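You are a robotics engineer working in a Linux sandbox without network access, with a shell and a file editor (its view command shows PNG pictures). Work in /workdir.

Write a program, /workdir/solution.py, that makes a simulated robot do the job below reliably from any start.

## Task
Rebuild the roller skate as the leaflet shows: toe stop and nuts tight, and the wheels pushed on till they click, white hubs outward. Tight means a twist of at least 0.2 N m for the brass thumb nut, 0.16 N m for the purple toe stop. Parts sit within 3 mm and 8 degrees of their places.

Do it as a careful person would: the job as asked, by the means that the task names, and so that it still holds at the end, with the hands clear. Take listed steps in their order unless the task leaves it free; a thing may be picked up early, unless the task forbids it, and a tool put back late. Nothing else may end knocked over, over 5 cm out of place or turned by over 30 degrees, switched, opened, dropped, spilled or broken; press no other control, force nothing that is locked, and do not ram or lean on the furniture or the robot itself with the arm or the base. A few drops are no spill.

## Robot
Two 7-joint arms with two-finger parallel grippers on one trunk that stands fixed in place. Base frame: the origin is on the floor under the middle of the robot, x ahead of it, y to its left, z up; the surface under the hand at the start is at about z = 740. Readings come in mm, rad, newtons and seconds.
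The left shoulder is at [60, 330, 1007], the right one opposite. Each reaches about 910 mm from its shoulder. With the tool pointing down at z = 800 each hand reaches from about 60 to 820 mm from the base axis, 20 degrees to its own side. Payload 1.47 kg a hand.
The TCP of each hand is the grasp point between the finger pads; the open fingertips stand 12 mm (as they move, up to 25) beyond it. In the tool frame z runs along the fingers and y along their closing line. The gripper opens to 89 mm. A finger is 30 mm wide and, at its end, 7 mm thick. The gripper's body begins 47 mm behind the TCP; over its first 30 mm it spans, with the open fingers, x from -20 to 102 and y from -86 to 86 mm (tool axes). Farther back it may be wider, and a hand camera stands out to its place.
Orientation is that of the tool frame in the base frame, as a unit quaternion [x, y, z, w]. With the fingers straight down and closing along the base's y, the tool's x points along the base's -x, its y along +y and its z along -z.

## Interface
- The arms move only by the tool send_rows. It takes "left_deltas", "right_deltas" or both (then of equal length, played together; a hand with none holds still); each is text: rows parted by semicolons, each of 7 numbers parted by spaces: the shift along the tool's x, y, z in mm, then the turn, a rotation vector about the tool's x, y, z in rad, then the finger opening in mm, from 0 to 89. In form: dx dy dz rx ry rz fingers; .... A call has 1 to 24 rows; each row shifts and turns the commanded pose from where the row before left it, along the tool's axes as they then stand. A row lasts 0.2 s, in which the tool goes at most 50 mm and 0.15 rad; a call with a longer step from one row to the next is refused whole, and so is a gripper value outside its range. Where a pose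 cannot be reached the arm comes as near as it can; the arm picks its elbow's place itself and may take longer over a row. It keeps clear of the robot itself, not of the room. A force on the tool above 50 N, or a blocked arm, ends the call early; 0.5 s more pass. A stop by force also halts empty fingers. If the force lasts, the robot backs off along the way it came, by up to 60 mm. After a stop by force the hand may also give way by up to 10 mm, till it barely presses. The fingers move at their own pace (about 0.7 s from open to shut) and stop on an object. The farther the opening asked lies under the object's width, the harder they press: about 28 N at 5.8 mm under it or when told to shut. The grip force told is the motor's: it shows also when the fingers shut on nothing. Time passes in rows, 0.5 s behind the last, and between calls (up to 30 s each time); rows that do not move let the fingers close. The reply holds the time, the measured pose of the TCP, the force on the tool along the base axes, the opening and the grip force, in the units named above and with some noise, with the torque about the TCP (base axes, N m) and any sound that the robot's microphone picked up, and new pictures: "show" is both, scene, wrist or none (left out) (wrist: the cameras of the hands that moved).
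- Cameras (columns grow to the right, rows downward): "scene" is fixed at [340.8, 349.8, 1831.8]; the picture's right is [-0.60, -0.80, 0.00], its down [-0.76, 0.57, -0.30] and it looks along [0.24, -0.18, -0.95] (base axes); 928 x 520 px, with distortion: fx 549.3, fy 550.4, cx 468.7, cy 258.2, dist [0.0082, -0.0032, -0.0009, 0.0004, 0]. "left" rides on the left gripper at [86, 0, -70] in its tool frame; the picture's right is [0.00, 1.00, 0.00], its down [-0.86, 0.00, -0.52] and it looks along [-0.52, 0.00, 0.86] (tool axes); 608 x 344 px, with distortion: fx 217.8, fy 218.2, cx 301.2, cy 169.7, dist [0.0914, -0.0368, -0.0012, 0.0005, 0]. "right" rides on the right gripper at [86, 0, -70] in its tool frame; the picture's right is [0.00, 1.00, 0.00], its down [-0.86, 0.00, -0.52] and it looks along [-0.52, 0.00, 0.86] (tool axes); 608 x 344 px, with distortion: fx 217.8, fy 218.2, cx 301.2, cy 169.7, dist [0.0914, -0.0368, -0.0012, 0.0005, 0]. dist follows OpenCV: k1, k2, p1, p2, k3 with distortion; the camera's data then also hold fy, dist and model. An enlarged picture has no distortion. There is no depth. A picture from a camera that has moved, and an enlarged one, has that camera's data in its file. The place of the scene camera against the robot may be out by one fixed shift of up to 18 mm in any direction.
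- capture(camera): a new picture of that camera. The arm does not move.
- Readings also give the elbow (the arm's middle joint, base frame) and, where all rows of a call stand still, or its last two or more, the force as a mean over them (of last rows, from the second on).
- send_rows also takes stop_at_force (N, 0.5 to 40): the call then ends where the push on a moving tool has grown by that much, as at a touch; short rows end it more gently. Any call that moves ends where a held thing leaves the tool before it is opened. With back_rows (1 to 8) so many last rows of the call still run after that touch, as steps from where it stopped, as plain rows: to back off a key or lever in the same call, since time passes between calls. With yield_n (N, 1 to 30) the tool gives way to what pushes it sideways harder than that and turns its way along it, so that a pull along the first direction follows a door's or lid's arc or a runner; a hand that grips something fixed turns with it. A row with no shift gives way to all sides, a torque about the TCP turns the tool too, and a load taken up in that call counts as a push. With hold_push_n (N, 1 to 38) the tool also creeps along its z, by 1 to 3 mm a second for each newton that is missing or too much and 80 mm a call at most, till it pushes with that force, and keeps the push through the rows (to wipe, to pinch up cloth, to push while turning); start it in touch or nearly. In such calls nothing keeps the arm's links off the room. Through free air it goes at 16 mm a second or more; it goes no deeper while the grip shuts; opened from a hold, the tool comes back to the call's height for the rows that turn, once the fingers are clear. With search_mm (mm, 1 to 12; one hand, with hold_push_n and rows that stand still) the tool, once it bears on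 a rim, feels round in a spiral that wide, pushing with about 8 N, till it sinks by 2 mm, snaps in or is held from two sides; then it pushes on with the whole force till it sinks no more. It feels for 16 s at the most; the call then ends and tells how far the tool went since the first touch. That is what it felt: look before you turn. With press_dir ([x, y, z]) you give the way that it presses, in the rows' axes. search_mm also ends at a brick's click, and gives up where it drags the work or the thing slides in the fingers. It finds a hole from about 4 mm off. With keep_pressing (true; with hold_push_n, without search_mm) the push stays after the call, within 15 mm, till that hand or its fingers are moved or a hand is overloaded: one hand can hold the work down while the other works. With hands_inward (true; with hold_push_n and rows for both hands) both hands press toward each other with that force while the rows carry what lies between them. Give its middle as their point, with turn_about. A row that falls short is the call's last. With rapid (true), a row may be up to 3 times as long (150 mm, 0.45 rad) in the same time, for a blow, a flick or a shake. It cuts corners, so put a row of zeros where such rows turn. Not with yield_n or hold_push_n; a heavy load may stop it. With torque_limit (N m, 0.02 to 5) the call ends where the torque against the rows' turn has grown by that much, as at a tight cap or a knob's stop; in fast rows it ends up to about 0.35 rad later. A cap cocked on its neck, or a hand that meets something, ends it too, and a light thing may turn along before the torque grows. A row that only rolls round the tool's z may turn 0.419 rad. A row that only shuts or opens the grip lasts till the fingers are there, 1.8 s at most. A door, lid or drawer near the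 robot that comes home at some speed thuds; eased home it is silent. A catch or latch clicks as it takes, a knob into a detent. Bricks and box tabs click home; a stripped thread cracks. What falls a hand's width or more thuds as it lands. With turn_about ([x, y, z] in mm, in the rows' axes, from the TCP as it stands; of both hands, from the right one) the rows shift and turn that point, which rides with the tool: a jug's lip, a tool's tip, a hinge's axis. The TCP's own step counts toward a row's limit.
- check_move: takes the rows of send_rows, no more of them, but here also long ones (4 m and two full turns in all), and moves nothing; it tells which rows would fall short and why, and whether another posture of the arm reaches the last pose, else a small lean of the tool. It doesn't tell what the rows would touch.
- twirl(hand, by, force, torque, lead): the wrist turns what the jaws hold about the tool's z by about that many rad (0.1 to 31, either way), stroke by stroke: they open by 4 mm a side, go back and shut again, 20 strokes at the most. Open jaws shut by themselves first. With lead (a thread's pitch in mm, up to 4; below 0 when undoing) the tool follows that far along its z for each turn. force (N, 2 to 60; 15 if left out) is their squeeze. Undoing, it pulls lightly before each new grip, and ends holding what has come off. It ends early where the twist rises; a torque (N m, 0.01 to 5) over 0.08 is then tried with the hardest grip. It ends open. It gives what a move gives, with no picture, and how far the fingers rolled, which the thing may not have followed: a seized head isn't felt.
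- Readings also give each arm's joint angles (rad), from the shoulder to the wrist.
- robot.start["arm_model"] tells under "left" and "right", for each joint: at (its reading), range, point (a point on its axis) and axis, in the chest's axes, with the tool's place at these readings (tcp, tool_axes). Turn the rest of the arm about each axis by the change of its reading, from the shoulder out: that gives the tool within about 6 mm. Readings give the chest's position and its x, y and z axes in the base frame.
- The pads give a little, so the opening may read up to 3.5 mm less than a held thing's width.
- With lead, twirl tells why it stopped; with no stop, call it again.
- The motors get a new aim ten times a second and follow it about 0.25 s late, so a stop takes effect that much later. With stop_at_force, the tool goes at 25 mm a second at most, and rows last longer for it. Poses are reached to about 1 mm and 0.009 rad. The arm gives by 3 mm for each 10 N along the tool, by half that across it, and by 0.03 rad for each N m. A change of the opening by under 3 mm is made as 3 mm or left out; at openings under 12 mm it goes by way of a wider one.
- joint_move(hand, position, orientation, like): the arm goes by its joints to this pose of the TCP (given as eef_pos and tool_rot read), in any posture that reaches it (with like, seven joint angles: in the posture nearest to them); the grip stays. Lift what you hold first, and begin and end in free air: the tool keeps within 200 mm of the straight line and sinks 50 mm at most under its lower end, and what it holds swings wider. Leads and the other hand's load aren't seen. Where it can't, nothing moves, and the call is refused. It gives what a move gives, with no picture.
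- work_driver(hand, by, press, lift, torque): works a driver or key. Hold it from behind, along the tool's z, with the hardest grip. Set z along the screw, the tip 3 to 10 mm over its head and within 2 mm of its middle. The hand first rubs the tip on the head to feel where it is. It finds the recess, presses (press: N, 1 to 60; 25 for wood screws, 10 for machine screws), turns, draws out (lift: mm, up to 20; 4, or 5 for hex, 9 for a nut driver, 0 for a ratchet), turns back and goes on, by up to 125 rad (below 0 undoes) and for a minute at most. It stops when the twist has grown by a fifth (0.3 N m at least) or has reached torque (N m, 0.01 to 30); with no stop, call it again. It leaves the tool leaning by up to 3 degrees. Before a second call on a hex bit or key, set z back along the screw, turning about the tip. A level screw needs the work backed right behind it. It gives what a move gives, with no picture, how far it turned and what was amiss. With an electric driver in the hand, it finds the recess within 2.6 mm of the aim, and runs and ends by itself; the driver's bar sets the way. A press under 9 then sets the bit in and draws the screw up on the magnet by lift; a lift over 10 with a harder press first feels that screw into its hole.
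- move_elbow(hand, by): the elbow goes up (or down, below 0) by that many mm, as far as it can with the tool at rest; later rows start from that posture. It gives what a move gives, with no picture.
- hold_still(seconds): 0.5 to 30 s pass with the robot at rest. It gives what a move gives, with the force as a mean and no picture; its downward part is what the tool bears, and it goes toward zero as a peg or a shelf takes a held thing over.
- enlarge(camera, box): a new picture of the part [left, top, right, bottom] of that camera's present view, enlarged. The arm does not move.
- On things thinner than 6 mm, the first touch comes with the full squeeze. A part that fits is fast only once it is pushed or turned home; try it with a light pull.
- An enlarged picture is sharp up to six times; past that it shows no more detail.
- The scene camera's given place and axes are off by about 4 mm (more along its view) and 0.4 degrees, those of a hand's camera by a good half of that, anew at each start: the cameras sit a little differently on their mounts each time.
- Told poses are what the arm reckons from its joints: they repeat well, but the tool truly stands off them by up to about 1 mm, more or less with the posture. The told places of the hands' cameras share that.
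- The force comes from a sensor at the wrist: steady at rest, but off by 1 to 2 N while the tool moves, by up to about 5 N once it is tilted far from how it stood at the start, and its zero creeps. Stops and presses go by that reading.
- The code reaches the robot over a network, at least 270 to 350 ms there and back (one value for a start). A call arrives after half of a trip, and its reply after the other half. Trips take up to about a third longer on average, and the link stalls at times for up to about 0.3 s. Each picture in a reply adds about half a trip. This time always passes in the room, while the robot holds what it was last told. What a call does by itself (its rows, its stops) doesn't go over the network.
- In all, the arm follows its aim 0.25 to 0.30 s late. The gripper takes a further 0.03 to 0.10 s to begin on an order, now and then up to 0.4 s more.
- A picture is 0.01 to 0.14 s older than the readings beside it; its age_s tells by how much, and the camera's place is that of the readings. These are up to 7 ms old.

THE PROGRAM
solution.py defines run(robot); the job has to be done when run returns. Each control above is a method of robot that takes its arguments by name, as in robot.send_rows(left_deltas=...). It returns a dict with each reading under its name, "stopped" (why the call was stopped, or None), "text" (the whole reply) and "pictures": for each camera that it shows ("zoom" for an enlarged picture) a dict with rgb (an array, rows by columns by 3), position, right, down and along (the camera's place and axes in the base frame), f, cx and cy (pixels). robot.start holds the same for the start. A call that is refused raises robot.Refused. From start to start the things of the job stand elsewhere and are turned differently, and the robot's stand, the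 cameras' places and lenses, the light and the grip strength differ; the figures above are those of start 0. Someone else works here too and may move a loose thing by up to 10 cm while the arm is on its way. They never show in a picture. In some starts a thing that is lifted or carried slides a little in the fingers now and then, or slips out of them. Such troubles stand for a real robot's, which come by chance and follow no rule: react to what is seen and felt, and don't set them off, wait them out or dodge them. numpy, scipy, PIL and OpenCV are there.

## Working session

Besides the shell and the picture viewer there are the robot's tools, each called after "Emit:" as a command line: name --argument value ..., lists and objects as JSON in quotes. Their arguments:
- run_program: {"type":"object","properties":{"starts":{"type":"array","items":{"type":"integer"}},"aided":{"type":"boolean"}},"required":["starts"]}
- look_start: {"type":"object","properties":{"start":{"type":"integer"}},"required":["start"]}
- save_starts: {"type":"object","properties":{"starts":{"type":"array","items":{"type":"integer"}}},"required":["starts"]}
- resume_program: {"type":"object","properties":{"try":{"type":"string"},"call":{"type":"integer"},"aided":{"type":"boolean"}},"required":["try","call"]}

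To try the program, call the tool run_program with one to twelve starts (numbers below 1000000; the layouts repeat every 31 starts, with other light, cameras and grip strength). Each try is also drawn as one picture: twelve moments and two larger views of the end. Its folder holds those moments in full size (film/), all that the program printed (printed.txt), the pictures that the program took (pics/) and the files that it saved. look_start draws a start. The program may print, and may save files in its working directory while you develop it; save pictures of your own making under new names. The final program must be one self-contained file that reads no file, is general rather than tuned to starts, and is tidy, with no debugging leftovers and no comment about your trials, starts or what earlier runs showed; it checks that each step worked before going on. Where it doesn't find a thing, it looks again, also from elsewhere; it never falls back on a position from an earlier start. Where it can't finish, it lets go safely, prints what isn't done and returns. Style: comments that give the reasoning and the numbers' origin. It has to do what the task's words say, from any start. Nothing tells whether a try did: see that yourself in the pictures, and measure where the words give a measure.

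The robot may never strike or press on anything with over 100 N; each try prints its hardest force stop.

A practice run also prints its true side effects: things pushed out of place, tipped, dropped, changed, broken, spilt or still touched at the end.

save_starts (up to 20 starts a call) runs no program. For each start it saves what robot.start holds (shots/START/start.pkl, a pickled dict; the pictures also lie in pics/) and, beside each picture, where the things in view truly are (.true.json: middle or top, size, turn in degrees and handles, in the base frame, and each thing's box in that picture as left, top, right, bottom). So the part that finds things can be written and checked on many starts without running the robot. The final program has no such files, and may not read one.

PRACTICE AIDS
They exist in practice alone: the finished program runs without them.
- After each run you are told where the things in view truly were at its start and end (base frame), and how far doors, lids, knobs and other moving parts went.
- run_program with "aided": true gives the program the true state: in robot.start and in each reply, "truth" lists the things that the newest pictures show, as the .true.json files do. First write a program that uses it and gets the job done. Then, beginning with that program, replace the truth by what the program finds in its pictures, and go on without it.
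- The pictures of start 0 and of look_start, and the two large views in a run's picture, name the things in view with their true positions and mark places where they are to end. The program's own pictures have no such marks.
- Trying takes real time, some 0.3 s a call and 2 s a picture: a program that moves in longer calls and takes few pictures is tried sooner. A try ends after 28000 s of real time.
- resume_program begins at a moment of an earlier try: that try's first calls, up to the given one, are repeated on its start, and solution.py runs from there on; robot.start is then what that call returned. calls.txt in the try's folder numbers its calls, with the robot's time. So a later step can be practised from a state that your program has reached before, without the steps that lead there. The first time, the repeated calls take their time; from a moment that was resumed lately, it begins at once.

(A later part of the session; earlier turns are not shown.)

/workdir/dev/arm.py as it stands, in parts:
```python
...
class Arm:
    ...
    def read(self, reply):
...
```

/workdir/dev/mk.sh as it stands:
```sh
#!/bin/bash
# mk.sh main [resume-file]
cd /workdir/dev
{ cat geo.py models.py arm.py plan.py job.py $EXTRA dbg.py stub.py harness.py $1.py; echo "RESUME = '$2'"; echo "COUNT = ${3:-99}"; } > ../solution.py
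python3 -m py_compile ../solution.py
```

```bash
cd /workdir/dev; for f in dbg.py stub.py harness.py main.py e11.py t21.py t6.py brief.sh sheet.py meas.py; do echo "#### $f"; cat $f; done; ls /workdir /workdir/runs; nproc; free -g
```

```text
#### dbg.py


import pickle, os, time as _time
np.set_printoptions(precision=2, suppress=True, linewidth=200)
TRACE = [True]
_n = [0]
_seen = set()
def trace(arm, reply):
    if not TRACE[0] or not hasattr(arm, 'aim'): return
    import inspect
    names = [f.function for f in inspect.stack(0)[2:6]]
    names = [n for n in names if n not in ('send', 'run', '<module>')][:3]
    extra = [l for l in reply['text'].split('\n') if not l.startswith(('left_', 'right_', 'time', 'chest', 'left joints allow', 'right joints allow'))]
    print(f"{reply['time']:.1f} {arm.name[0]} {'<'.join(names)} p{arm.T[:3,3].round(1)} F{arm.force} M{arm.torque} g{arm.gap} q{' '.join('%.1f' % v for v in arm.joints)}", *extra)
def save_fit(name, view, items, note=''):
    im = view.rgb.copy()
    for it in items:
        _, uv, n = view.outline(it[0], it[1], it[2] if len(it) > 2 else (), spacing=6)
        for u in uv[view.inside(uv)]:
            cv2.circle(im, tuple(int(round(a * 16)) for a in u), 14, (0, 255, 0), -1, cv2.LINE_AA, 4)
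    cv2.putText(im, note, (4, im.shape[0] - 6), 0, 0.45, (255, 255, 0), 1, cv2.LINE_AA)
    _n[0] += 1
    pickle.dump((view.rgb, view.eye, view.axes, view.f, view.centre, view.dist, [(s.T, s.half, s.is_round) for s in view.screens], [it[1] for it in items]), open(f'v{_n[0]:03d}_{name}.pkl'.replace(' ', '_'), 'wb'))
    cv2.imwrite(f'f{_n[0]:03d}_{name}.jpg'.replace(' ', '_'), im[..., ::-1], [cv2.IMWRITE_JPEG_QUALITY, 88])
def deg(R): return np.degrees(rotvec_of(R[:3, :3]))
#### stub.py

def stub_survey(job, start):
    import json, glob
    L = {}
    for f in glob.glob(f'/workdir/shots/{start}/pics/*.true.json'):
        for t in json.load(open(f))['things']: L[(t['name'], tuple(t['centre']))] = t
    job.skate = pose((718.8, 109.7, 902)) if start != 19 else pose((580, -425, 900.3), spin(rad(-43) * Z))
    nuts = [np.array(k[1]) for k in L if k[0] == 'brass thumb nut']; blues = [np.array(k[1]) for k in L if k[0] == 'blue cushion']
    for b in blues:
        n = min(nuts, key=lambda n: np.linalg.norm(n - b)); side = 1 if (inverse(job.skate) @ np.r_[b, 1])[1] > 0 else -1
        T = pose((b[0], b[1], 750), spin((bearing(n - b) - side * math.pi / 2) * Z))
        parts, shape = board_layout(side)
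        job.boards.append(T); job.fixtures += shape.placed(T); job.parts += [Part(k, T @ P) for k, P in parts]
    job.parts.append(Part(TOE_STOP, pose((528, -20, 755)) if start != 19 else pose((380, -400, 755))))
#### harness.py

HOLD = False
PROBE = False
class Counting:
    def __init__(self, robot, start, n): self._r, self.start, self.n = robot, start, n
    def __getattr__(self, name):
        f = getattr(self._r, name)
        if name == 'Refused': return f
        def call(**kw):
            self.n += 1
            return f(**kw)
        return call
KINDS = {k.name: k for k in (WASHER, ORANGE, BLUE, NUT, TOE_STOP, WHEEL, TRUCK)}
def checkpoint(job):
    st = dict(n=job.robot.n, start=job.robot.start, skate=job.skate, fixtures=[(s.T, s.half, s.is_round) for s in job.fixtures], boards=job.boards,
              parts=[(p.kind.name, p.T, job.slots.index(p.slot) if p.slot else None, p.home, p.near) for p in job.parts],
              arms=[(a.aim, a.mount, a.opening) for a in job.arms], busy=job.arms.index(job.busy) if job.busy else None)
    pickle.dump(st, open(f'ck{job.robot.n}.pkl', 'wb')); print('CHECKPOINT', job.robot.n)
def restore(robot, file, live=True):
    st = pickle.load(open(file, 'rb'))
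    job = Job(Counting(robot, st['start'], st['n']))
    job.skate = st['skate']
    if 'boards' not in st:
        stub_survey(job, 0); job.skate = st['skate']
        st['parts'] = [p + (q.home, q.near) for p, q in zip(st['parts'], job.parts)]; job.parts = []
    else:
        job.boards = st['boards']
        for T, side in zip(job.boards, (1, -1)): job.fixtures += board_layout(side)[1].placed(T)
    for name, T, k, home, near in st['parts']:
        p = Part(KINDS[name], home); job.parts.append(p); p.T, p.near = T, near
        if k is not None: p.slot = job.slots[k]; p.slot.part = p
    for a, s in zip(job.arms, st['arms']):
        a.aim, a.mount, a.opening = s
        if live: a.send([np.zeros(6)])
    job.busy = None if st['busy'] is None else job.arms[st['busy']]
    return job
def find_checkpoint(robot):
    import glob
    if robot.start['time'] < 1: return ''
    best = []
    for f in glob.glob('/workdir/runs/*/ck*.pkl'):
        n = int(f.split('ck')[-1][:-4])
        try: lines = open(os.path.dirname(f) + '/calls.txt').read().splitlines()
        except OSError: continue
        t = [float(l.split()[1]) for l in lines if l.split()[0] == str(n)]
        if t and abs(t[0] - robot.start['time']) < 1:
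            st = pickle.load(open(f, 'rb'))
            best.append((sum(np.linalg.norm(a[0][:3, 3] - robot.start[s + '_eef_pos']) for a, s in zip(st['arms'], ('left', 'right'))) + abs(t[0] - robot.start['time']), f))
    print('resuming', min(best))
    return min(best)[1]
#### main.py

def run(robot):
    RESUME = find_checkpoint(robot)
    if RESUME:
        job = restore(robot, RESUME)
    else:
        job = Job(Counting(robot, robot.start, 0))
        job.survey()
    try:
        for slot in job.slots:
            if not slot.part:
                checkpoint(job)
                job.fill(slot)
        checkpoint(job)
        print('ALL DONE', [s.name for s in job.slots if (s.kind in THREADS or s.kind is WHEEL) and not s.fast])
    except Defeat as why:
        print('DEFEAT', why)
    job.use(None)
#### e11.py

def run(robot):
    job = restore(robot, find_checkpoint(robot))
    todo = [s for s in job.slots if not s.part][:COUNT]
    try:
        for slot in todo:
            checkpoint(job)
            job.fill(slot)
        checkpoint(job)
    except Defeat as why:
        print('DEFEAT', why)
    job.use(None)
#### t21.py
exec(open('/workdir/dev/t14.py').read().split("def views")[0])
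def zooms(run):
    ns=[int(l.split()[0]) for l in open(f'/workdir/runs/{run}/calls.txt') if l.split()[-1]=='enlarge']
    return sorted(glob.glob(f'/workdir/runs/{run}/pics/*_zoom.png'))
def tints(rgb):
    light=np.log(np.asarray(rgb,np.float32)+12)
    return light[...,[0,2]]-light[...,[1]]
ims=[]
for run,k in (('022_start1',4),('022_start1',5),('022_start2',4),('022_start3',5),('022_start4',4),('022_start4',5)):
    ck=sorted(glob.glob(f'/workdir/runs/{run}/ck2?.pkl'))[0]; job=restore(R(),ck,live=False)
    v=View(pic(zooms(run)[k]))
    uv=np.stack(np.meshgrid(np.arange(10,608,20),np.arange(10,344,20)),-1).reshape(-1,2)
    pts=v.on_level(uv,745); tops=np.array([job.top_under(p) for p in pts])
    t=tints(cv2.GaussianBlur(v.rgb,(0,0),1)); s=t[uv[:,1],uv[:,0]]
    bg=[np.median(s[tops==z],0) for z in np.unique(tops)]
    d=np.min([np.linalg.norm(t-b,axis=2) for b in bg],0); print(run,bg)
    m=cv2.morphologyEx((d>0.22).astype(np.uint8),cv2.MORPH_OPEN,np.ones((4,4)))
    ims+= [v.rgb, np.dstack([np.clip(d*400,0,255).astype(np.uint8)]*3), v.rgb*m[...,None]+(1-m[...,None])*np.uint8([0,60,0])]
tile([cv2.resize(i,(560,317)) for i in ims],3)
#### t6.py
import sys,pickle,time
exec(''.join(open(f'/workdir/dev/{n}.py').read() for n in 'geo models arm plan job dbg stub'.split()))
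class R: pass
for st in map(int,sys.argv[1:]):
    r=R(); r.start=pickle.load(open(f'/workdir/shots/{st}/start.pkl','rb')); job=Job(r); stub_survey(job,st)
    for slot in job.slots:
        t0=time.time()
        part,plan=job.choose(slot,GRIPS[slot.kind])
        A=plan.pick@plan.grip; B=job.seat(slot)@plan.place@plan.grip
        f=lambda T:f"z{T[:3,2]} xaz {math.degrees(bearing(T[:3,0])):.0f}"
        print(st,f'{slot.name:26s} {plan.arm.name[0]} {plan.cost:5.2f} from {part.T[:2,3].round()} {f(A)} -> {f(B)} arc {math.degrees(plan.arc):.0f} {time.time()-t0:.1f}s')
        part.T,part.slot,slot.part=job.seat(slot),slot,part
#### brief.sh
#!/bin/bash
# brief.sh run : log without the per-call trace
grep -v -E '^[0-9]+\.[0-9] [lr] |^  push |^  hub' /workdir/runs/$1/printed.txt | sed 's/array//g; s/  */ /g' | cut -c1-190
#### sheet.py
import sys
from PIL import Image, ImageDraw
def sheet(files, out, cols=2, w=760):
    ims=[Image.open(f).convert('RGB') for f in files]
    ims=[im.resize((w,int(im.height*w/im.width)),Image.LANCZOS) for im in ims]
    h=max(im.height for im in ims); rows=(len(ims)+cols-1)//cols
    W=Image.new('RGB',(w*cols,h*rows))
    for j,im in enumerate(ims):
        ImageDraw.Draw(im).text((3,3),files[j].split('/')[-1],fill=(255,255,0))
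        W.paste(im,((j%cols)*w,(j//cols)*h))
    W.save(out)
if __name__=='__main__':
    sheet(sys.argv[3:], '/tmp/a.png', int(sys.argv[1]), int(sys.argv[2]))
#### meas.py
import sys,json,glob; sys.path.insert(0,'/workdir/dev')
from geo import *
from PIL import Image
np.set_printoptions(precision=2, suppress=True, linewidth=160)
def pic(f):
    c=json.load(open(f.replace('.png','.json'))); c['rgb']=np.array(Image.open(f).convert('RGB')); return c
def draw(view, items, up=1):
    im=cv2.resize(view.rgb,None,fx=up,fy=up,interpolation=cv2.INTER_CUBIC).copy()
    for it in items:
        _,uv,n=view.outline(it[0],it[1],it[2] if len(it)>2 else (),spacing=5/up)
        for u in uv[view.inside(uv)]:
            cv2.circle(im,tuple(int(round(a*16)) for a in ((u+.5)*up-.5)),12,(0,255,0),-1,cv2.LINE_AA,4)
    return im
def tile(ims,cols,out='/tmp/a.png'):
    h=max(i.shape[0] for i in ims); w=max(i.shape[1] for i in ims)
    W=np.zeros((h*((len(ims)+cols-1)//cols),w*cols,3),np.uint8)
    for j,i in enumerate(ims): W[j//cols*h:j//cols*h+i.shape[0],j%cols*w:j%cols*w+i.shape[1]]=i
    Image.fromarray(W).save(out)
def tool_axes(p):
    r,d,a=(np.array(p[k]) for k in('right','down','along'))
    return np.c_[-.857*d-.515*a, r, -.515*d+.857*a]

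def ext(gap): return 55*math.sqrt(1-(0.645-(89-gap)/110)**2)-42.04
def fing(T,gap):
    g=gap/2; e=ext(gap); out=[]
    for s in (-1,1):
        out+= [box((-17,17),(s*(g-1),s*(g+9)),(-30+e,14+e)).moved(T), box((-17,17),(s*g,s*(g+16)),(-50+e,2+e)).moved(T), box((-17,17),(s*g,s*(g+42)),(-80,-28+e)).moved(T)]
    return out
def mkview(f,he=(-1.78,.64,-1.,-1.73,-2.86,-4.44),gap=89):
    p=pic(f); A=tool_axes(p); T=pose(np.array(p['position'])-A@[86,0,-70],A)
    v=View(p,shifted(camera_of(p),A@np.array(he[:3])),fing(T,gap)); v.axes=v.axes@spin(A@np.array(he[3:])/1000).T; v.T=T
    return v
def pfit(build, par, free, views, reaches=(8,6,4,3,2,2,2), vs=0.5, sig=2.0):
    """build(par)->(shape,T). free params fitted together with a shift of each view."""
    par=dict(par); par0=dict(par); sh=np.zeros((len(views),3)); eye0=[v.eye.copy() for v in views]
    for reach in reaches:
        rows=[];rhs=[];W=[]
        shape,T=build(par)
        for j,v in enumerate(views):
            step=3*v.pixel_size(T[:3,3])
            def alle(shape,T,cnt=None):
                return [e for s in shape.placed(T) if s.drawn for e in s.edges(v.eye,step)]+[circle(apply(T,c[:3]),T[:3,:3],c[3],step) for c in shape.circles]
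            E=alle(shape,T); pts=np.concatenate([e[0] for e in E]); tan=np.concatenate([e[1] for e in E]); eid=np.concatenate([[i]*len(e[0]) for i,e in enumerate(E)])
            seen=np.ones(len(pts),bool)
            for s in shape.placed(T)+v.screens: seen&=~s.hides(v.eye,pts)
            uv=v.project(pts); seen&=v.inside(uv,4)
            pts,tan,uv,eid=pts[seen],tan[seen],uv[seen],eid[seen]
            al=unit(v.project(pts+.05*tan)-uv); n=np.c_[-al[:,1],al[:,0]]
            off,cl=v.edge_peaks(uv,n,reach); w=cl*np.exp(-2*(off/reach)**2); b=np.arange(len(uv)),w.argmax(1); off,w=off[b],w[b]
            J=np.zeros((len(pts),len(free)+3*len(views)))
            for i,k in enumerate(free):
                p2=dict(par); h=.02; p2[k]+=h; E2=alle(*build(p2))
                for e in np.unique(eid):
                    m=eid==e
                    if len(E2)!=len(E): continue
                    q,t=E2[e]; 
                    if len(q)!=len(E[e][0]):
                        p2[k]-=2*h; E3=alle(*build(p2)); p2[k]+=2*h; q=2*E[e][0]-E3[e][0] if len(E3[e][0])==len(E[e][0]) else q
                    if len(q)==len(E[e][0]): d=((pts[m][:,None]-E[e][0][None])**2).sum(2).argmin(1); J[m,i]=((v.project(q[d])-uv[m])*n[m]).sum(1)/h
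            for a in range(3): J[:,len(free)+3*j+a]=((v.project(pts-.01*np.eye(3)[a])-uv)*n).sum(1)/.01
            rows.append(J);rhs.append(off);W.append(w/8)
        J=np.concatenate(rows);r=np.concatenate(rhs);w=np.concatenate(W)
        pr=np.r_[[1/sig**2]*len(free),[1/vs**2]*sh.size]; cur=np.r_[[par[k]-par0[k] for k in free],sh.ravel()]
        H=J.T@(J*w[:,None])+np.diag(pr)
        d=np.linalg.solve(H,J.T@(w*r)-pr*cur)
        for i,k in enumerate(free): par[k]+=d[i]
        sh+=d[len(free):].reshape(-1,3)
        for v,e,s in zip(views,eye0,sh): v.eye=e+s
    sd=np.sqrt(np.diag(np.linalg.inv(H)))
    print(' '.join(f'{k}={par[k]:.2f}(±{sd[i]:.2f})' for i,k in enumerate(free))); print('view shifts',sh.round(2).tolist(),'support',w.mean()*8)
    return par
/workdir:
__pycache__
dev
pics
runs
shots
solution.py
start0

/workdir/runs:
002_start1
003_start0
004_start0
005_start0
006_start0
007_start0
008_start0
009_start0
010_start0
011_start0
012_start0
013_start0
014_start0
015_start0
016_start0
017_start0
018_start0
019_start0
020_start0
021_start1
021_start2
022_start1
022_start2
022_start3
022_start4
023_start4
024_start2
2
               total        used        free      shared  buff/cache   available
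Mem:               3           0           3           0           0           3
Swap:              0           0           0
```

```bash
cd /workdir/dev; cat >> dbg.py <<'EOF'
import builtins as _b
_log = [None]
def print(*a, **k):
    if not os.path.exists('/workdir/dev/OFFLINE') or True:
        if __name__ == '__main__' and os.getcwd().startswith('/workdir/dev'):
            return _b.print(*a, **k)
    if _log[0] is None: _log[0] = open('log.txt', 'w', buffering=1)
    _b.print(*a, file=_log[0])
    s = str(a[0]) if a else ''
    if 'trying again' in s or s.startswith(('DEFEAT', 'ALL DONE', 'Not done', 'Done', '== turn', '== hand', 'NOTE')): _b.print(*a)
EOF
sed -i 's#/printed.txt#/log.txt#' brief.sh; cat t14.py | head -12; ./mk.sh main; ls /workdir/runs/024_start2 | head -40
```

```text
import sys,glob,json,re
from PIL import Image
src=''.join(open(f'/workdir/dev/{n}.py').read() for n in 'geo models arm plan job dbg stub harness'.split()); exec(src)
m=open('/workdir/dev/meas.py').read(); exec(m[m.index('def pic'):m.index('def tool_axes')]); exec(m[m.index('def pfit'):])
class R: Refused=Exception
def views(kind):
    out=[]
    for run in ('022_start1','022_start2','022_start3','022_start4'):
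        cks=sorted(int(re.findall(r'ck(\d+)',f)[0]) for f in glob.glob(f'/workdir/runs/{run}/ck*.pkl'))
        for i,(a,b) in enumerate(zip(cks,cks[1:])):
            j0=restore(R(),f'/workdir/runs/{run}/ck{a}.pkl',live=False); j1=restore(R(),f'/workdir/runs/{run}/ck{b}.pkl',live=False)
            slot=j1.slots[i]
calls.txt
ck158.pkl
ck177.pkl
f001_pick_truck.jpg
f002_sight_rear_truck.jpg
f003_seated_rear_truck.jpg
f004_pick_truck.jpg
f005_stray_truck.jpg
f006_stray2_truck.jpg
f007_stray2_truck.jpg
f008_stray_truck.jpg
f009_stray2_truck.jpg
f010_stray2_truck.jpg
f011_stray_truck.jpg
f012_stray2_truck.jpg
f013_stray2_truck.jpg
f014_stray_truck.jpg
f015_stray2_truck.jpg
f016_stray2_truck.jpg
f017_stray_truck.jpg
f018_stray2_truck.jpg
f019_stray2_truck.jpg
f020_stray_truck.jpg
f021_stray2_truck.jpg
f022_stray2_truck.jpg
film
film.png
pics
printed.txt
solution.py
v001_pick_truck.pkl
v002_sight_rear_truck.pkl
v003_seated_rear_truck.pkl
v004_pick_truck.pkl
v005_stray_truck.pkl
v006_stray2_truck.pkl
v007_stray2_truck.pkl
v008_stray_truck.pkl
v009_stray2_truck.pkl
v010_stray2_truck.pkl
```

```bash
cd /workdir/dev; python3 - <<'EOF'
s=open('dbg.py').read(); s=s[:s.index('import builtins as _b')]; open('dbg.py','w').write(s)
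open('quiet.py','w').write('''
import builtins as _b
_log = [None]
def print(*a, **k):
    if _log[0] is None: _log[0] = open('log.txt', 'w', buffering=1)
    _b.print(*a, file=_log[0])
    s = str(a[0]) if a else ''
    if 'trying again' in s or s.startswith(('DEFEAT', 'ALL DONE', 'Not done', 'Done', '== turn', '== hand', 'NOTE')): _b.print(*a)
''')
EOF
sed -i 's/dbg.py stub.py/dbg.py quiet.py stub.py/' mk.sh; ./mk.sh main
```

```text
(no output)
```

Emit:
run_program --starts '[5,6,7,8,9,19]'

```text
start 5: the program ran to its end; ended at 1591 s after 796 calls; force stops 0; side effects: none; picture: runs/025_start5/film.png
truly, at the start (base frame, mm): steel washer middle [685.0, 360.0, 760.0], turned -101.0 degrees; orange cushion middle [696.0, 414.0, 756.0], turned -101.0 degrees; blue cushion middle [706.0, 468.0, 755.0], turned -101.0 degrees; steel washer middle [717.0, 522.0, 760.0], turned -101.0 degrees; skate truck middle [617.0, 555.0, 773.0], turned -11.0 degrees; steel washer middle [765.0, -25.0, 760.0], turned -86.0 degrees; orange cushion middle [769.0, -80.0, 756.0], turned -86.0 degrees; blue cushion middle [772.0, -135.0, 755.0], turned -86.0 degrees; steel washer middle [776.0, -190.0, 760.0], turned -86.0 degrees; skate truck middle [673.0, -209.0, 773.0], turned 4.0 degrees; pink wheel middle [582.0, 378.0, 780.0], turned -78.0 degrees; pink wheel middle [595.0, 444.0, 780.0], turned -79.0 degrees; brass thumb nut middle [728.0, 579.0, 755.0], turned -101.0 degrees; pink wheel middle [660.0, -29.0, 780.0], turned -109.0 degrees; pink wheel middle [665.0, -96.0, 780.0], turned -109.0 degrees; brass thumb nut middle [779.0, -248.0, 755.0], turned -86.0 degrees
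truly, at the end (base frame, mm): steel washer middle [760.0, 110.0, 946.0], turned -55.0 degrees; orange cushion middle [760.0, 110.0, 921.0], turned -67.0 degrees; blue cushion middle [761.0, 110.0, 938.0], turned -46.0 degrees; steel washer middle [760.0, 110.0, 912.0], turned -90.0 degrees; skate truck middle [663.0, 110.0, 926.0], turned -178.0 degrees; steel washer middle [676.0, 109.0, 912.0], turned -69.0 degrees; orange cushion middle [675.0, 110.0, 921.0], turned -130.0 degrees; blue cushion middle [676.0, 110.0, 938.0], turned -132.0 degrees; steel washer middle [677.0, 110.0, 946.0], turned -41.0 degrees; skate truck middle [773.0, 110.0, 926.0], turned 2.0 degrees; pink wheel middle [782.0, 162.0, 942.0], turned -178.0 degrees; pink wheel middle [651.0, 161.0, 942.0], turned -178.0 degrees; brass thumb nut middle [760.0, 110.0, 954.0], turned -45.0 degrees; pink wheel middle [654.0, 58.0, 942.0], turned 2.0 degrees; pink wheel middle [786.0, 59.0, 942.0], turned 2.0 degrees; brass thumb nut middle [676.0, 110.0, 954.0], turned 6.0 degrees
front brass thumb nut: the fingers closed to 0.0 mm on the brass thumb nut; trying again
ALL DONE []

start 6: the program ran to its end; ended at 473 s after 211 calls; force stops 0; side effects: skate barrel1 is still touched; picture: runs/025_start6/film.png
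truly, at the start (base frame, mm): steel washer middle [729.0, 320.0, 760.0], turned -91.0 degrees; orange cushion middle [730.0, 375.0, 756.0], turned -91.0 degrees; blue cushion middle [731.0, 430.0, 755.0], turned -91.0 degrees; steel washer middle [732.0, 485.0, 760.0], turned -91.0 degrees; skate truck middle [628.0, 499.0, 773.0], turned -1.0 degrees; steel washer middle [697.0, -146.0, 760.0], turned -83.0 degrees; orange cushion middle [704.0, -200.0, 756.0], turned -83.0 degrees; blue cushion middle [710.0, -255.0, 755.0], turned -83.0 degrees; steel washer middle [716.0, -309.0, 760.0], turned -83.0 degrees; skate truck middle [615.0, -335.0, 773.0], turned 7.0 degrees; pink wheel middle [624.0, 318.0, 780.0], turned -68.0 degrees; pink wheel middle [625.0, 386.0, 780.0], turned -68.0 degrees; brass thumb nut middle [733.0, 543.0, 755.0], turned -91.0 degrees; pink wheel middle [592.0, -155.0, 780.0], turned -106.0 degrees; pink wheel middle [600.0, -222.0, 780.0], turned -106.0 degrees; brass thumb nut middle [723.0, -367.0, 755.0], turned -83.0 degrees
truly, at the end (base frame, mm): steel washer middle [761.0, 109.0, 913.0], turned -58.0 degrees; orange cushion middle [761.0, 110.0, 921.0], turned -57.0 degrees; blue cushion middle [731.0, 430.0, 755.0], turned -91.0 degrees; steel washer middle [732.0, 485.0, 760.0], turned -91.0 degrees; skate truck middle [628.0, 499.0, 773.0], turned -1.0 degrees; steel washer middle [697.0, -146.0, 760.0], turned -83.0 degrees; orange cushion middle [472.0, -412.0, 1085.0], turned -48.0 degrees; blue cushion middle [710.0, -255.0, 755.0], turned -83.0 degrees; steel washer middle [676.0, 109.0, 913.0], turned 6.0 degrees; skate truck middle [615.0, -335.0, 773.0], turned 7.0 degrees; pink wheel middle [624.0, 318.0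, 780.0], turned -76.0 degrees; pink wheel middle [625.0, 386.0, 780.0], turned -103.0 degrees; brass thumb nut middle [733.0, 543.0, 755.0], turned -91.0 degrees; pink wheel middle [592.0, -155.0, 780.0], turned -106.0 degrees; pink wheel middle [600.0, -222.0, 780.0], turned -84.0 degrees; brass thumb nut middle [723.0, -367.0, 755.0], turned -83.0 degrees
front orange cushion: the orange cushion does not go onto its pin; trying again
DEFEAT there is no place to put the orange cushion down

start 7: the program ran to its end; ended at 1461 s after 702 calls; force stops 0; side effects: none; picture: runs/025_start7/film.png
truly, at the start (base frame, mm): steel washer middle [715.0, 357.0, 760.0], turned -88.0 degrees; orange cushion middle [713.0, 412.0, 756.0], turned -88.0 degrees; blue cushion middle [711.0, 467.0, 755.0], turned -88.0 degrees; steel washer middle [709.0, 522.0, 760.0], turned -88.0 degrees; skate truck middle [605.0, 531.0, 773.0], turned 2.0 degrees; steel washer middle [660.0, -81.0, 760.0], turned -71.0 degrees; orange cushion middle [678.0, -133.0, 756.0], turned -71.0 degrees; blue cushion middle [696.0, -185.0, 755.0], turned -71.0 degrees; steel washer middle [714.0, -236.0, 760.0], turned -71.0 degrees; skate truck middle [620.0, -283.0, 773.0], turned 19.0 degrees; pink wheel middle [610.0, 350.0, 780.0], turned -65.0 degrees; pink wheel middle [608.0, 418.0, 780.0], turned -66.0 degrees; brass thumb nut middle [707.0, 580.0, 755.0], turned -88.0 degrees; pink wheel middle [560.0, -112.0, 780.0], turned -94.0 degrees; pink wheel middle [582.0, -176.0, 780.0], turned -94.0 degrees; brass thumb nut middle [733.0, -291.0, 755.0], turned -71.0 degrees
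truly, at the end (base frame, mm): steel washer middle [760.0, 110.0, 946.0], turned -49.0 degrees; orange cushion middle [760.0, 110.0, 921.0], turned -58.0 degrees; blue cushion middle [760.0, 111.0, 938.0], turned -38.0 degrees; steel washer middle [760.0, 110.0, 912.0], turned -69.0 degrees; skate truck middle [773.0, 111.0, 926.0], turned 0.0 degrees; steel washer middle [677.0, 110.0, 946.0], turned -30.0 degrees; orange cushion middle [676.0, 110.0, 921.0], turned 8.0 degrees; blue cushion middle [676.0, 110.0, 938.0], turned -10.0 degrees; steel washer middle [676.0, 110.0, 912.0], turned 20.0 degrees; skate truck middle [663.0, 109.0, 926.0], turned -179.0 degrees; pink wheel middle [651.0, 161.0, 942.0], turned -179.0 degrees; pink wheel middle [784.0, 162.0, 942.0], turned -180.0 degrees; brass thumb nut middle [760.0, 110.0, 954.0], turned -19.0 degrees; pink wheel middle [653.0, 58.0, 942.0], turned 1.0 degrees; pink wheel middle [784.0, 59.0, 942.0], turned 0.0 degrees; brass thumb nut middle [676.0, 110.0, 954.0], turned 50.0 degrees
toe stop: the toe stop is not where it was; trying again
ALL DONE []

start 8: the program ran to its end; ended at 412 s after 190 calls; force stops 0; side effects: none; picture: runs/025_start8/film.png
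truly, at the start (base frame, mm): steel washer middle [627.0, 257.0, 760.0], turned -93.0 degrees; orange cushion middle [630.0, 311.0, 756.0], turned -93.0 degrees; blue cushion middle [633.0, 366.0, 755.0], turned -93.0 degrees; steel washer middle [636.0, 421.0, 760.0], turned -93.0 degrees; skate truck middle [533.0, 440.0, 773.0], turned -3.0 degrees; steel washer middle [746.0, 3.0, 760.0], turned -93.0 degrees; orange cushion middle [743.0, -52.0, 756.0], turned -93.0 degrees; blue cushion middle [741.0, -107.0, 755.0], turned -93.0 degrees; steel washer middle [738.0, -162.0, 760.0], turned -93.0 degrees; skate truck middle [634.0, -170.0, 773.0], turned -3.0 degrees; pink wheel middle [522.0, 259.0, 780.0], turned -53.0 degrees; pink wheel middle [526.0, 327.0, 780.0], turned -53.0 degrees; brass thumb nut middle [639.0, 479.0, 755.0], turned -93.0 degrees; pink wheel middle [641.0, 11.0, 780.0], turned -115.0 degrees; pink wheel middle [638.0, -57.0, 780.0], turned -115.0 degrees; brass thumb nut middle [735.0, -220.0, 755.0], turned -93.0 degrees
truly, at the end (base frame, mm): steel washer middle [627.0, 256.0, 761.0], turned -98.0 degrees; orange cushion middle [630.0, 311.0, 756.0], turned -93.0 degrees; blue cushion middle [633.0, 366.0, 755.0], turned -93.0 degrees; steel washer middle [636.0, 421.0, 761.0], turned -93.0 degrees; skate truck middle [533.0, 440.0, 773.0], turned -3.0 degrees; steel washer middle [746.0, 3.0, 760.0], turned -93.0 degrees; orange cushion middle [743.0, -52.0, 756.0], turned -93.0 degrees; blue cushion middle [741.0, -107.0, 755.0], turned -93.0 degrees; steel washer middle [738.0, -162.0, 760.0], turned -93.0 degrees; skate truck middle [634.0, -170.0, 773.0], turned -3.0 degrees; pink wheel middle [522.0, 259.0, 780.0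], turned -48.0 degrees; pink wheel middle [526.0, 327.0, 780.0], turned -50.0 degrees; brass thumb nut middle [639.0, 479.0, 755.0], turned -93.0 degrees; pink wheel middle [641.0, 11.0, 780.0], turned -115.0 degrees; pink wheel middle [638.0, -57.0, 780.0], turned -115.0 degrees; brass thumb nut middle [735.0, -220.0, 755.0], turned -93.0 degrees
lower rear steel washer: the steel washer slipped out of the fingers; trying again
DEFEAT a steel washer is not to be found

start 9: the program ran to its end; ended at 86 s after 40 calls; force stops 0; side effects: none; picture: runs/025_start9/film.png
truly, at the start (base frame, mm): steel washer middle [661.0, 350.0, 760.0], turned -82.0 degrees; orange cushion middle [653.0, 404.0, 756.0], turned -82.0 degrees; blue cushion middle [646.0, 459.0, 755.0], turned -82.0 degrees; steel washer middle [638.0, 513.0, 760.0], turned -82.0 degrees; skate truck middle [533.0, 512.0, 773.0], turned 8.0 degrees; steel washer middle [746.0, -113.0, 760.0], turned -101.0 degrees; orange cushion middle [735.0, -167.0, 756.0], turned -101.0 degrees; blue cushion middle [725.0, -221.0, 755.0], turned -101.0 degrees; steel washer middle [714.0, -275.0, 760.0], turned -101.0 degrees; skate truck middle [610.0, -268.0, 773.0], turned -11.0 degrees; pink wheel middle [557.0, 332.0, 780.0], turned -59.0 degrees; pink wheel middle [548.0, 400.0, 780.0], turned -59.0 degrees; brass thumb nut middle [630.0, 571.0, 755.0], turned -82.0 degrees; pink wheel middle [643.0, -90.0, 780.0], turned -124.0 degrees; pink wheel middle [630.0, -157.0, 780.0], turned -124.0 degrees; brass thumb nut middle [703.0, -332.0, 755.0], turned -101.0 degrees
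truly, at the end (base frame, mm): steel washer middle [661.0, 350.0, 760.0], turned -82.0 degrees; orange cushion middle [653.0, 404.0, 756.0], turned -82.0 degrees; blue cushion middle [646.0, 459.0, 755.0], turned -82.0 degrees; steel washer middle [638.0, 513.0, 760.0], turned -82.0 degrees; skate truck middle [533.0, 512.0, 773.0], turned 8.0 degrees; steel washer middle [746.0, -113.0, 760.0], turned -101.0 degrees; orange cushion middle [735.0, -167.0, 756.0], turned -101.0 degrees; blue cushion middle [725.0, -221.0, 755.0], turned -101.0 degrees; steel washer middle [714.0, -275.0, 760.0], turned -101.0 degrees; skate truck middle [610.0, -268.0, 773.0], turned -11.0 degrees; pink wheel middle [557.0, 332.0, 780.0], turned -59.0 degrees; pink wheel middle [548.0, 400.0, 780.0], turned -59.0 degrees; brass thumb nut middle [630.0, 571.0, 755.0], turned -82.0 degrees; pink wheel middle [643.0, -90.0, 780.0], turned -124.0 degrees; pink wheel middle [630.0, -157.0, 780.0], turned -124.0 degrees; brass thumb nut middle [703.0, -332.0, 755.0], turned -101.0 degrees
toe stop: the fingers closed to 0.0 mm on the toe stop; trying again
DEFEAT a toe stop lies where the fingers cannot get at it

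start 19: the program ran to its end; ended at 1440 s after 665 calls; force stops 0; side effects: none; picture: runs/025_start19/film.png
truly, at the start (base frame, mm): steel washer middle [660.0, -270.0, 760.0], turned -135.0 degrees; orange cushion middle [700.0, -231.0, 756.0], turned -135.0 degrees; blue cushion middle [739.0, -192.0, 755.0], turned -135.0 degrees; steel washer middle [778.0, -154.0, 760.0], turned -135.0 degrees; skate truck middle [714.0, -71.0, 773.0], turned -45.0 degrees; steel washer middle [399.0, -513.0, 760.0], turned -116.0 degrees; orange cushion middle [375.0, -563.0, 756.0], turned -116.0 degrees; blue cushion middle [352.0, -612.0, 755.0], turned -116.0 degrees; steel washer middle [328.0, -662.0, 760.0], turned -116.0 degrees; skate truck middle [229.0, -629.0, 773.0], turned -26.0 degrees; pink wheel middle [584.0, -197.0, 780.0], turned -113.0 degrees; pink wheel middle [633.0, -149.0, 780.0], turned -113.0 degrees; brass thumb nut middle [819.0, -113.0, 755.0], turned -135.0 degrees; pink wheel middle [306.0, -465.0, 780.0], turned 174.0 degrees; pink wheel middle [276.0, -527.0, 780.0], turned 174.0 degrees; brass thumb nut middle [303.0, -714.0, 755.0], turned -116.0 degrees
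truly, at the end (base frame, mm): steel washer middle [556.0, -400.0, 912.0], turned -165.0 degrees; orange cushion middle [615.0, -459.0, 921.0], turned -174.0 degrees; blue cushion middle [615.0, -459.0, 938.0], turned -138.0 degrees; steel washer middle [615.0, -459.0, 912.0], turned 156.0 degrees; skate truck middle [625.0, -468.0, 926.0], turned -45.0 degrees; steel washer middle [615.0, -459.0, 946.0], turned -79.0 degrees; orange cushion middle [556.0, -399.0, 921.0], turned -95.0 degrees; blue cushion middle [556.0, -401.0, 938.0], turned -60.0 degrees; steel washer middle [556.0, -401.0, 946.0], turned 163.0 degrees; skate truck middle [546.0, -391.0, 926.0], turned 136.0 degrees; pink wheel middle [670.0, -440.0, 942.0], turned 135.0 degrees; pink wheel middle [502.0, -420.0, 942.0], turned 136.0 degrees; brass thumb nut middle [556.0, -400.0, 954.0], turned -148.0 degrees; pink wheel middle [574.0, -346.0, 942.0], turned -44.0 degrees; pink wheel middle [596.0, -512.0, 942.0], turned -45.0 degrees; brass thumb nut middle [615.0, -459.0, 954.0], turned -100.0 degrees
ALL DONE []
```

```bash
cd /workdir/dev; ./brief.sh 025_start6 | grep -v -E 'stroke|twist' | tail -52; ls ../runs/025_start6/f*.jpg | tail -12
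```

```text
 step 0.125 0.868 [ 2.4 -4.6 0.3]
 tightened 0.81 0.12
 seated 0.81 [-0.22 -0.18 -0.41] [0.09 0.77 0. ]
CHECKPOINT 112
== lower rear steel washer: left cost 2.08 from [728.84 321.49 761.19] z [ 0.32 -0.39 -0.87] -> [ 0.47 -0.17 -0.87] arc 0
 pick steel washer 0.79 (([730.37, 320.22, 762.47]), ([ 1.53, -1.27, 1.28]), ([ 0., 0., -0.]))
 held 0.82 [0.57 0.2 0.11] [0. 0.1 0. ] slid 0.84 [0.66 0.21 0.46] [ 0.15 0.18 -0.01]
 host 0.71 [0.17 0.14 0.14] pin 0.63 [ 0.2 -0.06 0. ]
 pressed 3.15 [ 0.14 -0.37 3.15]
 felt -0.5 [ 1.18 -1.21 -0.5 ]
 seated 0.79 [1.05 0.06 0.96] [ 0.03 -0.28 0. ]
CHECKPOINT 126
== lower front steel washer: right cost 2.12 from [ 716.38 -308.88 761.48] z [ 0.3 -0.4 -0.87] -> [ 0.38 0.32 -0.87] arc 0
 pick steel washer 0.7 (([ 716.53, -309.46, 762.16]), ([ 0.15, -0.57, 0.68]), ([ 0., 0., -0.]))
 held 0.78 [-0.3 -0. -0.08] [-0.02 -0.03 -0. ] slid 0.78 [-0.42 -0.01 -0.5 ] [-0.32 0.59 -0.05]
 host 0.68 [-0.56 0.37 1.35] pin 0.62 [ 0.04 0. -0. ]
 pressed 8.79 [0.24 0.18 8.79]
 felt -1.3 [-0.63 0.39 -1.3 ]
 seated 0.61 [-1.16 -0.36 -1.12] [-0.87 1.77 0. ]
CHECKPOINT 141
== rear orange cushion: left cost 1.94 from [729.57 376.49 756.69] z [ 0.32 -0.39 -0.87] -> [ 0.47 -0.17 -0.87] arc 0
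 pick orange cushion 0.77 (([731.38, 374.83, 759.5 ]), ([ 1.81, -1.66, 2.82]), ([-0., 0., 0.]))
 held 0.74 [0.37 0.18 0.01] [ 0.02 -0.18 -0. ] slid 0.86 [-1.94 0.09 -3.55] [-0.83 11.62 0.06]
 host 0.74 [0.65 0.1 0.95] pin 0.72 [ 0.13 -0.04 0. ]
 pressed 41.53 [-1.78 0.31 40.81]
 felt 31.73 [-2.09 -1.13 31.73]
 held 0.88 [0.05 0.04 0.06] [-0.01 -0.06 0. ] slid 0.89 [0.06 0.03 0.34] [ 0.01 -0.21 -0. ]
 host 0.84 [0.25 0.38 1.21] pin 0.8 [-0. -0.03 0. ]
 pressed 40.81 [ 0.01 -0.3 40.82]
 felt 30.11 [-1. -1.17 30.11]
 held 0.63 [ 0.17 -0.1 0.19] [-0. -0.07 0. ] slid 0.87 [1. 0.01 3.87] [ 0.46 -6.4 -0.03]
 host 0.87 [-0.11 0.11 1.31] pin 0.83 [-0. -0.02 0. ]
 pressed 6.79 [ 0.08 -0.6 6.79]
 felt -1.92 [ 1.27 -0.68 -1.92]
 seated 0.75 [1.34 0.18 0.59] [-0.42 0.5 -0. ]
CHECKPOINT 172
== front orange cushion: right cost 2.36 from [ 703.68 -199.62 756.98] z [ 0.36 -0.34 -0.87] -> [ 0.38 0.32 -0.87] arc 0
 pick orange cushion 0.71 (([ 703.67, -200.37, 759.34]), ([-0.01, -0.75, 2.36]), ([-0., 0., 0.]))
 held 0.62 [0.17 0.09 0. ] [-0.04 -0.19 -0. ] slid 0.78 [-2.13 0.04 -4.22] [-0.11 10.56 0.03]
 host 0.69 [-0.38 0.47 1.32] pin 0.51 [ 0.07 -0.02 0. ]
 pressed 40.85 [ 0.38 0.14 40.76]
 felt 32.43 [-1.41 0.23 29.54]
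 held 0.42 [ 0.41 -0.1 0.08] [ 0.01 -0.03 0. ] slid 0.76 [-0.51 -0.2 5.87] [-2.22 10.99 0.01]
 host 0.8 [-0.95 0.06 1.09] pin 0.73 [ 0. -0.02 0. ]
 pressed 46.68 [-0.84 0.1 46.42]
 felt 38.42 [-2.13 0.26 38.42]
 held 0.74 [ 0.11 0.13 -0.05] [ 0.02 -0.13 0. ] slid 0.76 [1.46 0.24 1.2 ] [ 0.95 -16.89 -0.64]
 host 0.73 [-0.59 -0.01 1.18] pin 0.68 [0.01 0. 0. ]
 pressed 46.29 [-0.39 -0.6 46.29]
 felt 37.94 [-1.34 0.24 37.94]
front orange cushion: the orange cushion does not go onto its pin; trying again
DEFEAT there is no place to put the orange cushion down
../runs/025_start6/f016_pick_steel_washer.jpg
../runs/025_start6/f017_sight_lower_front_steel_washer.jpg
../runs/025_start6/f018_seated_lower_front_steel_washer.jpg
../runs/025_start6/f019_pick_orange_cushion.jpg
../runs/025_start6/f020_sight_rear_orange_cushion.jpg
../runs/025_start6/f021_sight_rear_orange_cushion.jpg
../runs/025_start6/f022_sight_rear_orange_cushion.jpg
../runs/025_start6/f023_seated_rear_orange_cushion.jpg
../runs/025_start6/f024_pick_orange_cushion.jpg
../runs/025_start6/f025_sight_front_orange_cushion.jpg
../runs/025_start6/f026_sight_front_orange_cushion.jpg
../runs/025_start6/f027_sight_front_orange_cushion.jpg
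```

```bash
cd /workdir/dev; ./brief.sh 025_start9; ./brief.sh 025_start8 | grep -v -E 'stroke|twist' | tail -42 | cut -c1-170
```

```text
calib left 0.52 [ 0.75 -2.44 2.01]
calib right 0.63 [ 1.27 -3.04 1.89]
skate 0.73 [716.74 110.9 902.05] [-0.01 0.03 0.04]
board 1 0.57 [644.05 458.69 750.91] [0. 0. 8.14]
board -1 0.6 [ 726.25 -220.75 750.89] [ 0. 0. -11.12]
 stray toe stop [531.01 58.57 750. ] 0.79 (([515.54, 66.05, 763.02]), ([-0. , 0.03, 1. ]))
 two looks 0.81 [515.23 66.57 754.28] [-0.01 0. 1. ] free 0.81 [515.3 66.5 754. ] [-0.01 0.01 1. ]
CHECKPOINT 26
== toe stop: left cost 4.61 from [515.23 66.57 754.28] z [ 0.14 -0.12 -0.98] -> [ 0.03 0.17 -0.98] arc 200
 pick toe stop 0.69 (([516.18, 67.75, 755.18]), ([0.95, 1.18, 0.89]), ([0., 0., 0.]))
toe stop: the fingers closed to 0.0 mm on the toe stop; trying again
 stray toe stop [515.23 66.57 750. ] 0.78 (([586.56, 62.74, 762.26]), ([-0.05, 0.01, 1. ]))
 two looks 0.84 [587.21 62.69 754.24] [-0.01 0.01 1. ] free 0.85 [587.35 62.62 753.71] [-0.01 0.01 1. ]
DEFEAT a toe stop lies where the fingers cannot get at it
 pick toe stop 0.74 (([545.73, 145.52, 756.28]), ([-0.83, -1.31, 1.44]), ([-0., 0., -0.]))
 held 0.46 [-0.09 -0.53 0.25] [ 0.03 0.05 -0. ] slid 0.66 [ 0.39 -0.52 1.8 ] [-0.64 -1.1 -0.01]
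 host 0.56 [-1.1 0.76 1.47] pin 0.4 [-0.08 0.04 -0. ]
 felt 6.03 [0.74 0.33 6.03]
 step 0.125 0.777 [ 1.8 1.5 -0.4]
 tightened 0.719 0.12
 seated 0.63 [ 0.04 -0.07 0.75] [-1.42 -1.14 0.01]
CHECKPOINT 102
== lower rear steel washer: left cost 2.45 from [627.83 257.6 761.02] z [ 0.23 -0.44 -0.87] -> [ 0.47 -0.17 -0.87] arc 0
 pick steel washer 0.69 (([627.62, 254.91, 760.5 ]), ([-0.21, -2.69, -0.51]), ([ 0., 0., -0.]))
lower rear steel washer: the steel washer slipped out of the fingers; trying again
 stray steel washer [626.3 256.2 750. ] 0.81 (([668.62, 264.97, 762.86]), ([-0.99, 0.06, -0.1 ]))
 two looks 0.21 [669.15 259.37 753.22] [ 1. -0.06 0. ] free 0.3 [669.21 259.85 757.28] [ 0.99 -0.05 0.1 ]
 stray steel washer [548.69 200.13 750. ] 0.4 (([440.54, 125.49, 763.31]), ([ 1. , 0.02, -0.05]))
 two looks 0.21 [438. 122.28 752.68] [ 1. -0.05 0. ] free 0.22 [438.11 122.35 751.97] [ 1. -0.04 0.03]
 stray steel washer [718.77 110.28 900.48] 0.48 (([739.31, 71.9 , 913.77]), ([0.04, 1. , 0.03]))
 two looks 0.2 [730.2 72.47 913.4 ] [ 0.02 1. -0.01] free 0.22 [729.35 73.56 920.73] [ 0.01 1. -0.03]
 stray steel washer [748.69 200.31 750. ] 0.78 (([673.02, 240.7 , 763.21]), ([ 0.98, -0.08, -0.18]))
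 two looks 0.17 [671.22 233.11 752.79] [ 0.99 -0.12 -0.01] free 0.18 [671. 233.08 751.46] [ 0.99 -0.13 0.02]
 stray steel washer [548.53 380.13 750. ] 0.75 (([619.05, 518.97, 763.94]), ([0.06, 0.95, 0.31]))
 two looks 0.15 [617.01 514.78 763.14] [0.03 1. 0. ] free 0.15 [615.95 514.51 769.69] [0.04 0.99 0.15]
 stray steel washer [760.78 110.3 908.44] 0.42 (([688.81, 169.86, 921.69]), ([0.38, 0.92, 0.06]))
 two looks 0.14 [677.01 171.45 921.79] [-0.19 -0.98 0.01] free 0.15 [677.06 171.15 921.82] [-0.18 -0.98 0.05]
 stray steel washer [748.53 380.31 750. ] 0.73 (([670.15, 516.01, 764.25]), ([-0.04, -0.96, -0.27]))
 two looks 0.16 [671.96 513.75 763.16] [-0. 1. -0.] free 0.17 [672. 515.16 763.09] [0.05 0.99 0.14]
 stray steel washer [548.86 20.13 750. ] 0.65 (([685.45, 42.73, 763.51]), ([0.04, 1. , 0.06]))
 two looks 0.27 [707.98 41.55 753.16] [-0.05 -1. -0.02] free 0.33 [705.79 41.21 759.41] [-0.05 -1. -0.06]
 stray steel washer [748.86 20.31 750. ] 0.61 (([729.52, 41.33, 763.2 ]), ([-0.07, -1. , 0. ]))
 two looks 0.26 [740.6 40.19 753.17] [0.08 1. 0.01] free 0.22 [741.18 40.84 754.14] [0.05 0.99 0.09]
 stray steel washer [548.37 560.13 750. ] 0.69 (([625.86, 530.01, 763.48]), ([ 0.07, 1. , -0.04]))
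 two looks 0.21 [617.21 530.89 753.18] [ 0.07 1. -0.02] free 0.23 [614.62 531.59 763.81] [ 0.04 1. -0.08]
 stray steel washer [748.37 560.31 750. ] 0.74 (([656.4 , 528.19, 763.34]), ([-0.06, -1. , 0.07]))
 two looks 0.2 [640.57 529.62 753.06] [ 0.03 1. -0.02] free 0.22 [642.5 530.23 763.64] [ 0.04 1. -0.07]
 stray steel washer [ 549.02 -159.87 750. ] 0.38 (([ 442.63, -113.82, 763.47]), ([ 1. , -0.02, 0.02]))
 two looks 0.21 [ 438.77 -121.91 752.53] [-1. 0.01 0. ] free 0.22 [ 438.6 -121.86 751.28] [-1. 0.02 0. ]
 stray steel washer [ 749.02 -159.69 750. ] 0.3 (([736.17, 26.63, 763.03]), ([ 0.01, -1. , 0. ]))
 two looks 0.15 [733.28 26.1 763.13] [ 0.1 -1. 0. ] free 0.15 [733.56 25.85 763.62] [ 0.06 -1. 0.02]
 stray steel washer [ 549.18 -339.87 750. ] 0.68 (([ 654.61, -437.32, 763.3 ]), ([-0.01, 0.97, -0.24]))
 two looks 0.19 [ 655.6 -436.74 753.13] [-0.01 1. -0. ] free 0.23 [ 649.1 -432.91 770.19] [-0.01 1. -0.09]
 stray steel washer [ 749.18 -339.69 750. ] 0.41 (([ 863.34, -437.39, 763.56]), ([-0. , -0.97, 0.23]))
 two looks 0.21 [ 869.27 -435.94 753.11] [ 0.02 -1. 0. ] free 0.24 [ 860.66 -429.23 781.69] [ 0.02 -1. 0.06]
DEFEAT a steel washer is not to be found
```

```bash
cd /workdir/runs/025_start6; python3 ../../dev/sheet.py 3 600 f019*.jpg f02[0-7]*.jpg
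```

```text
(no output)
```

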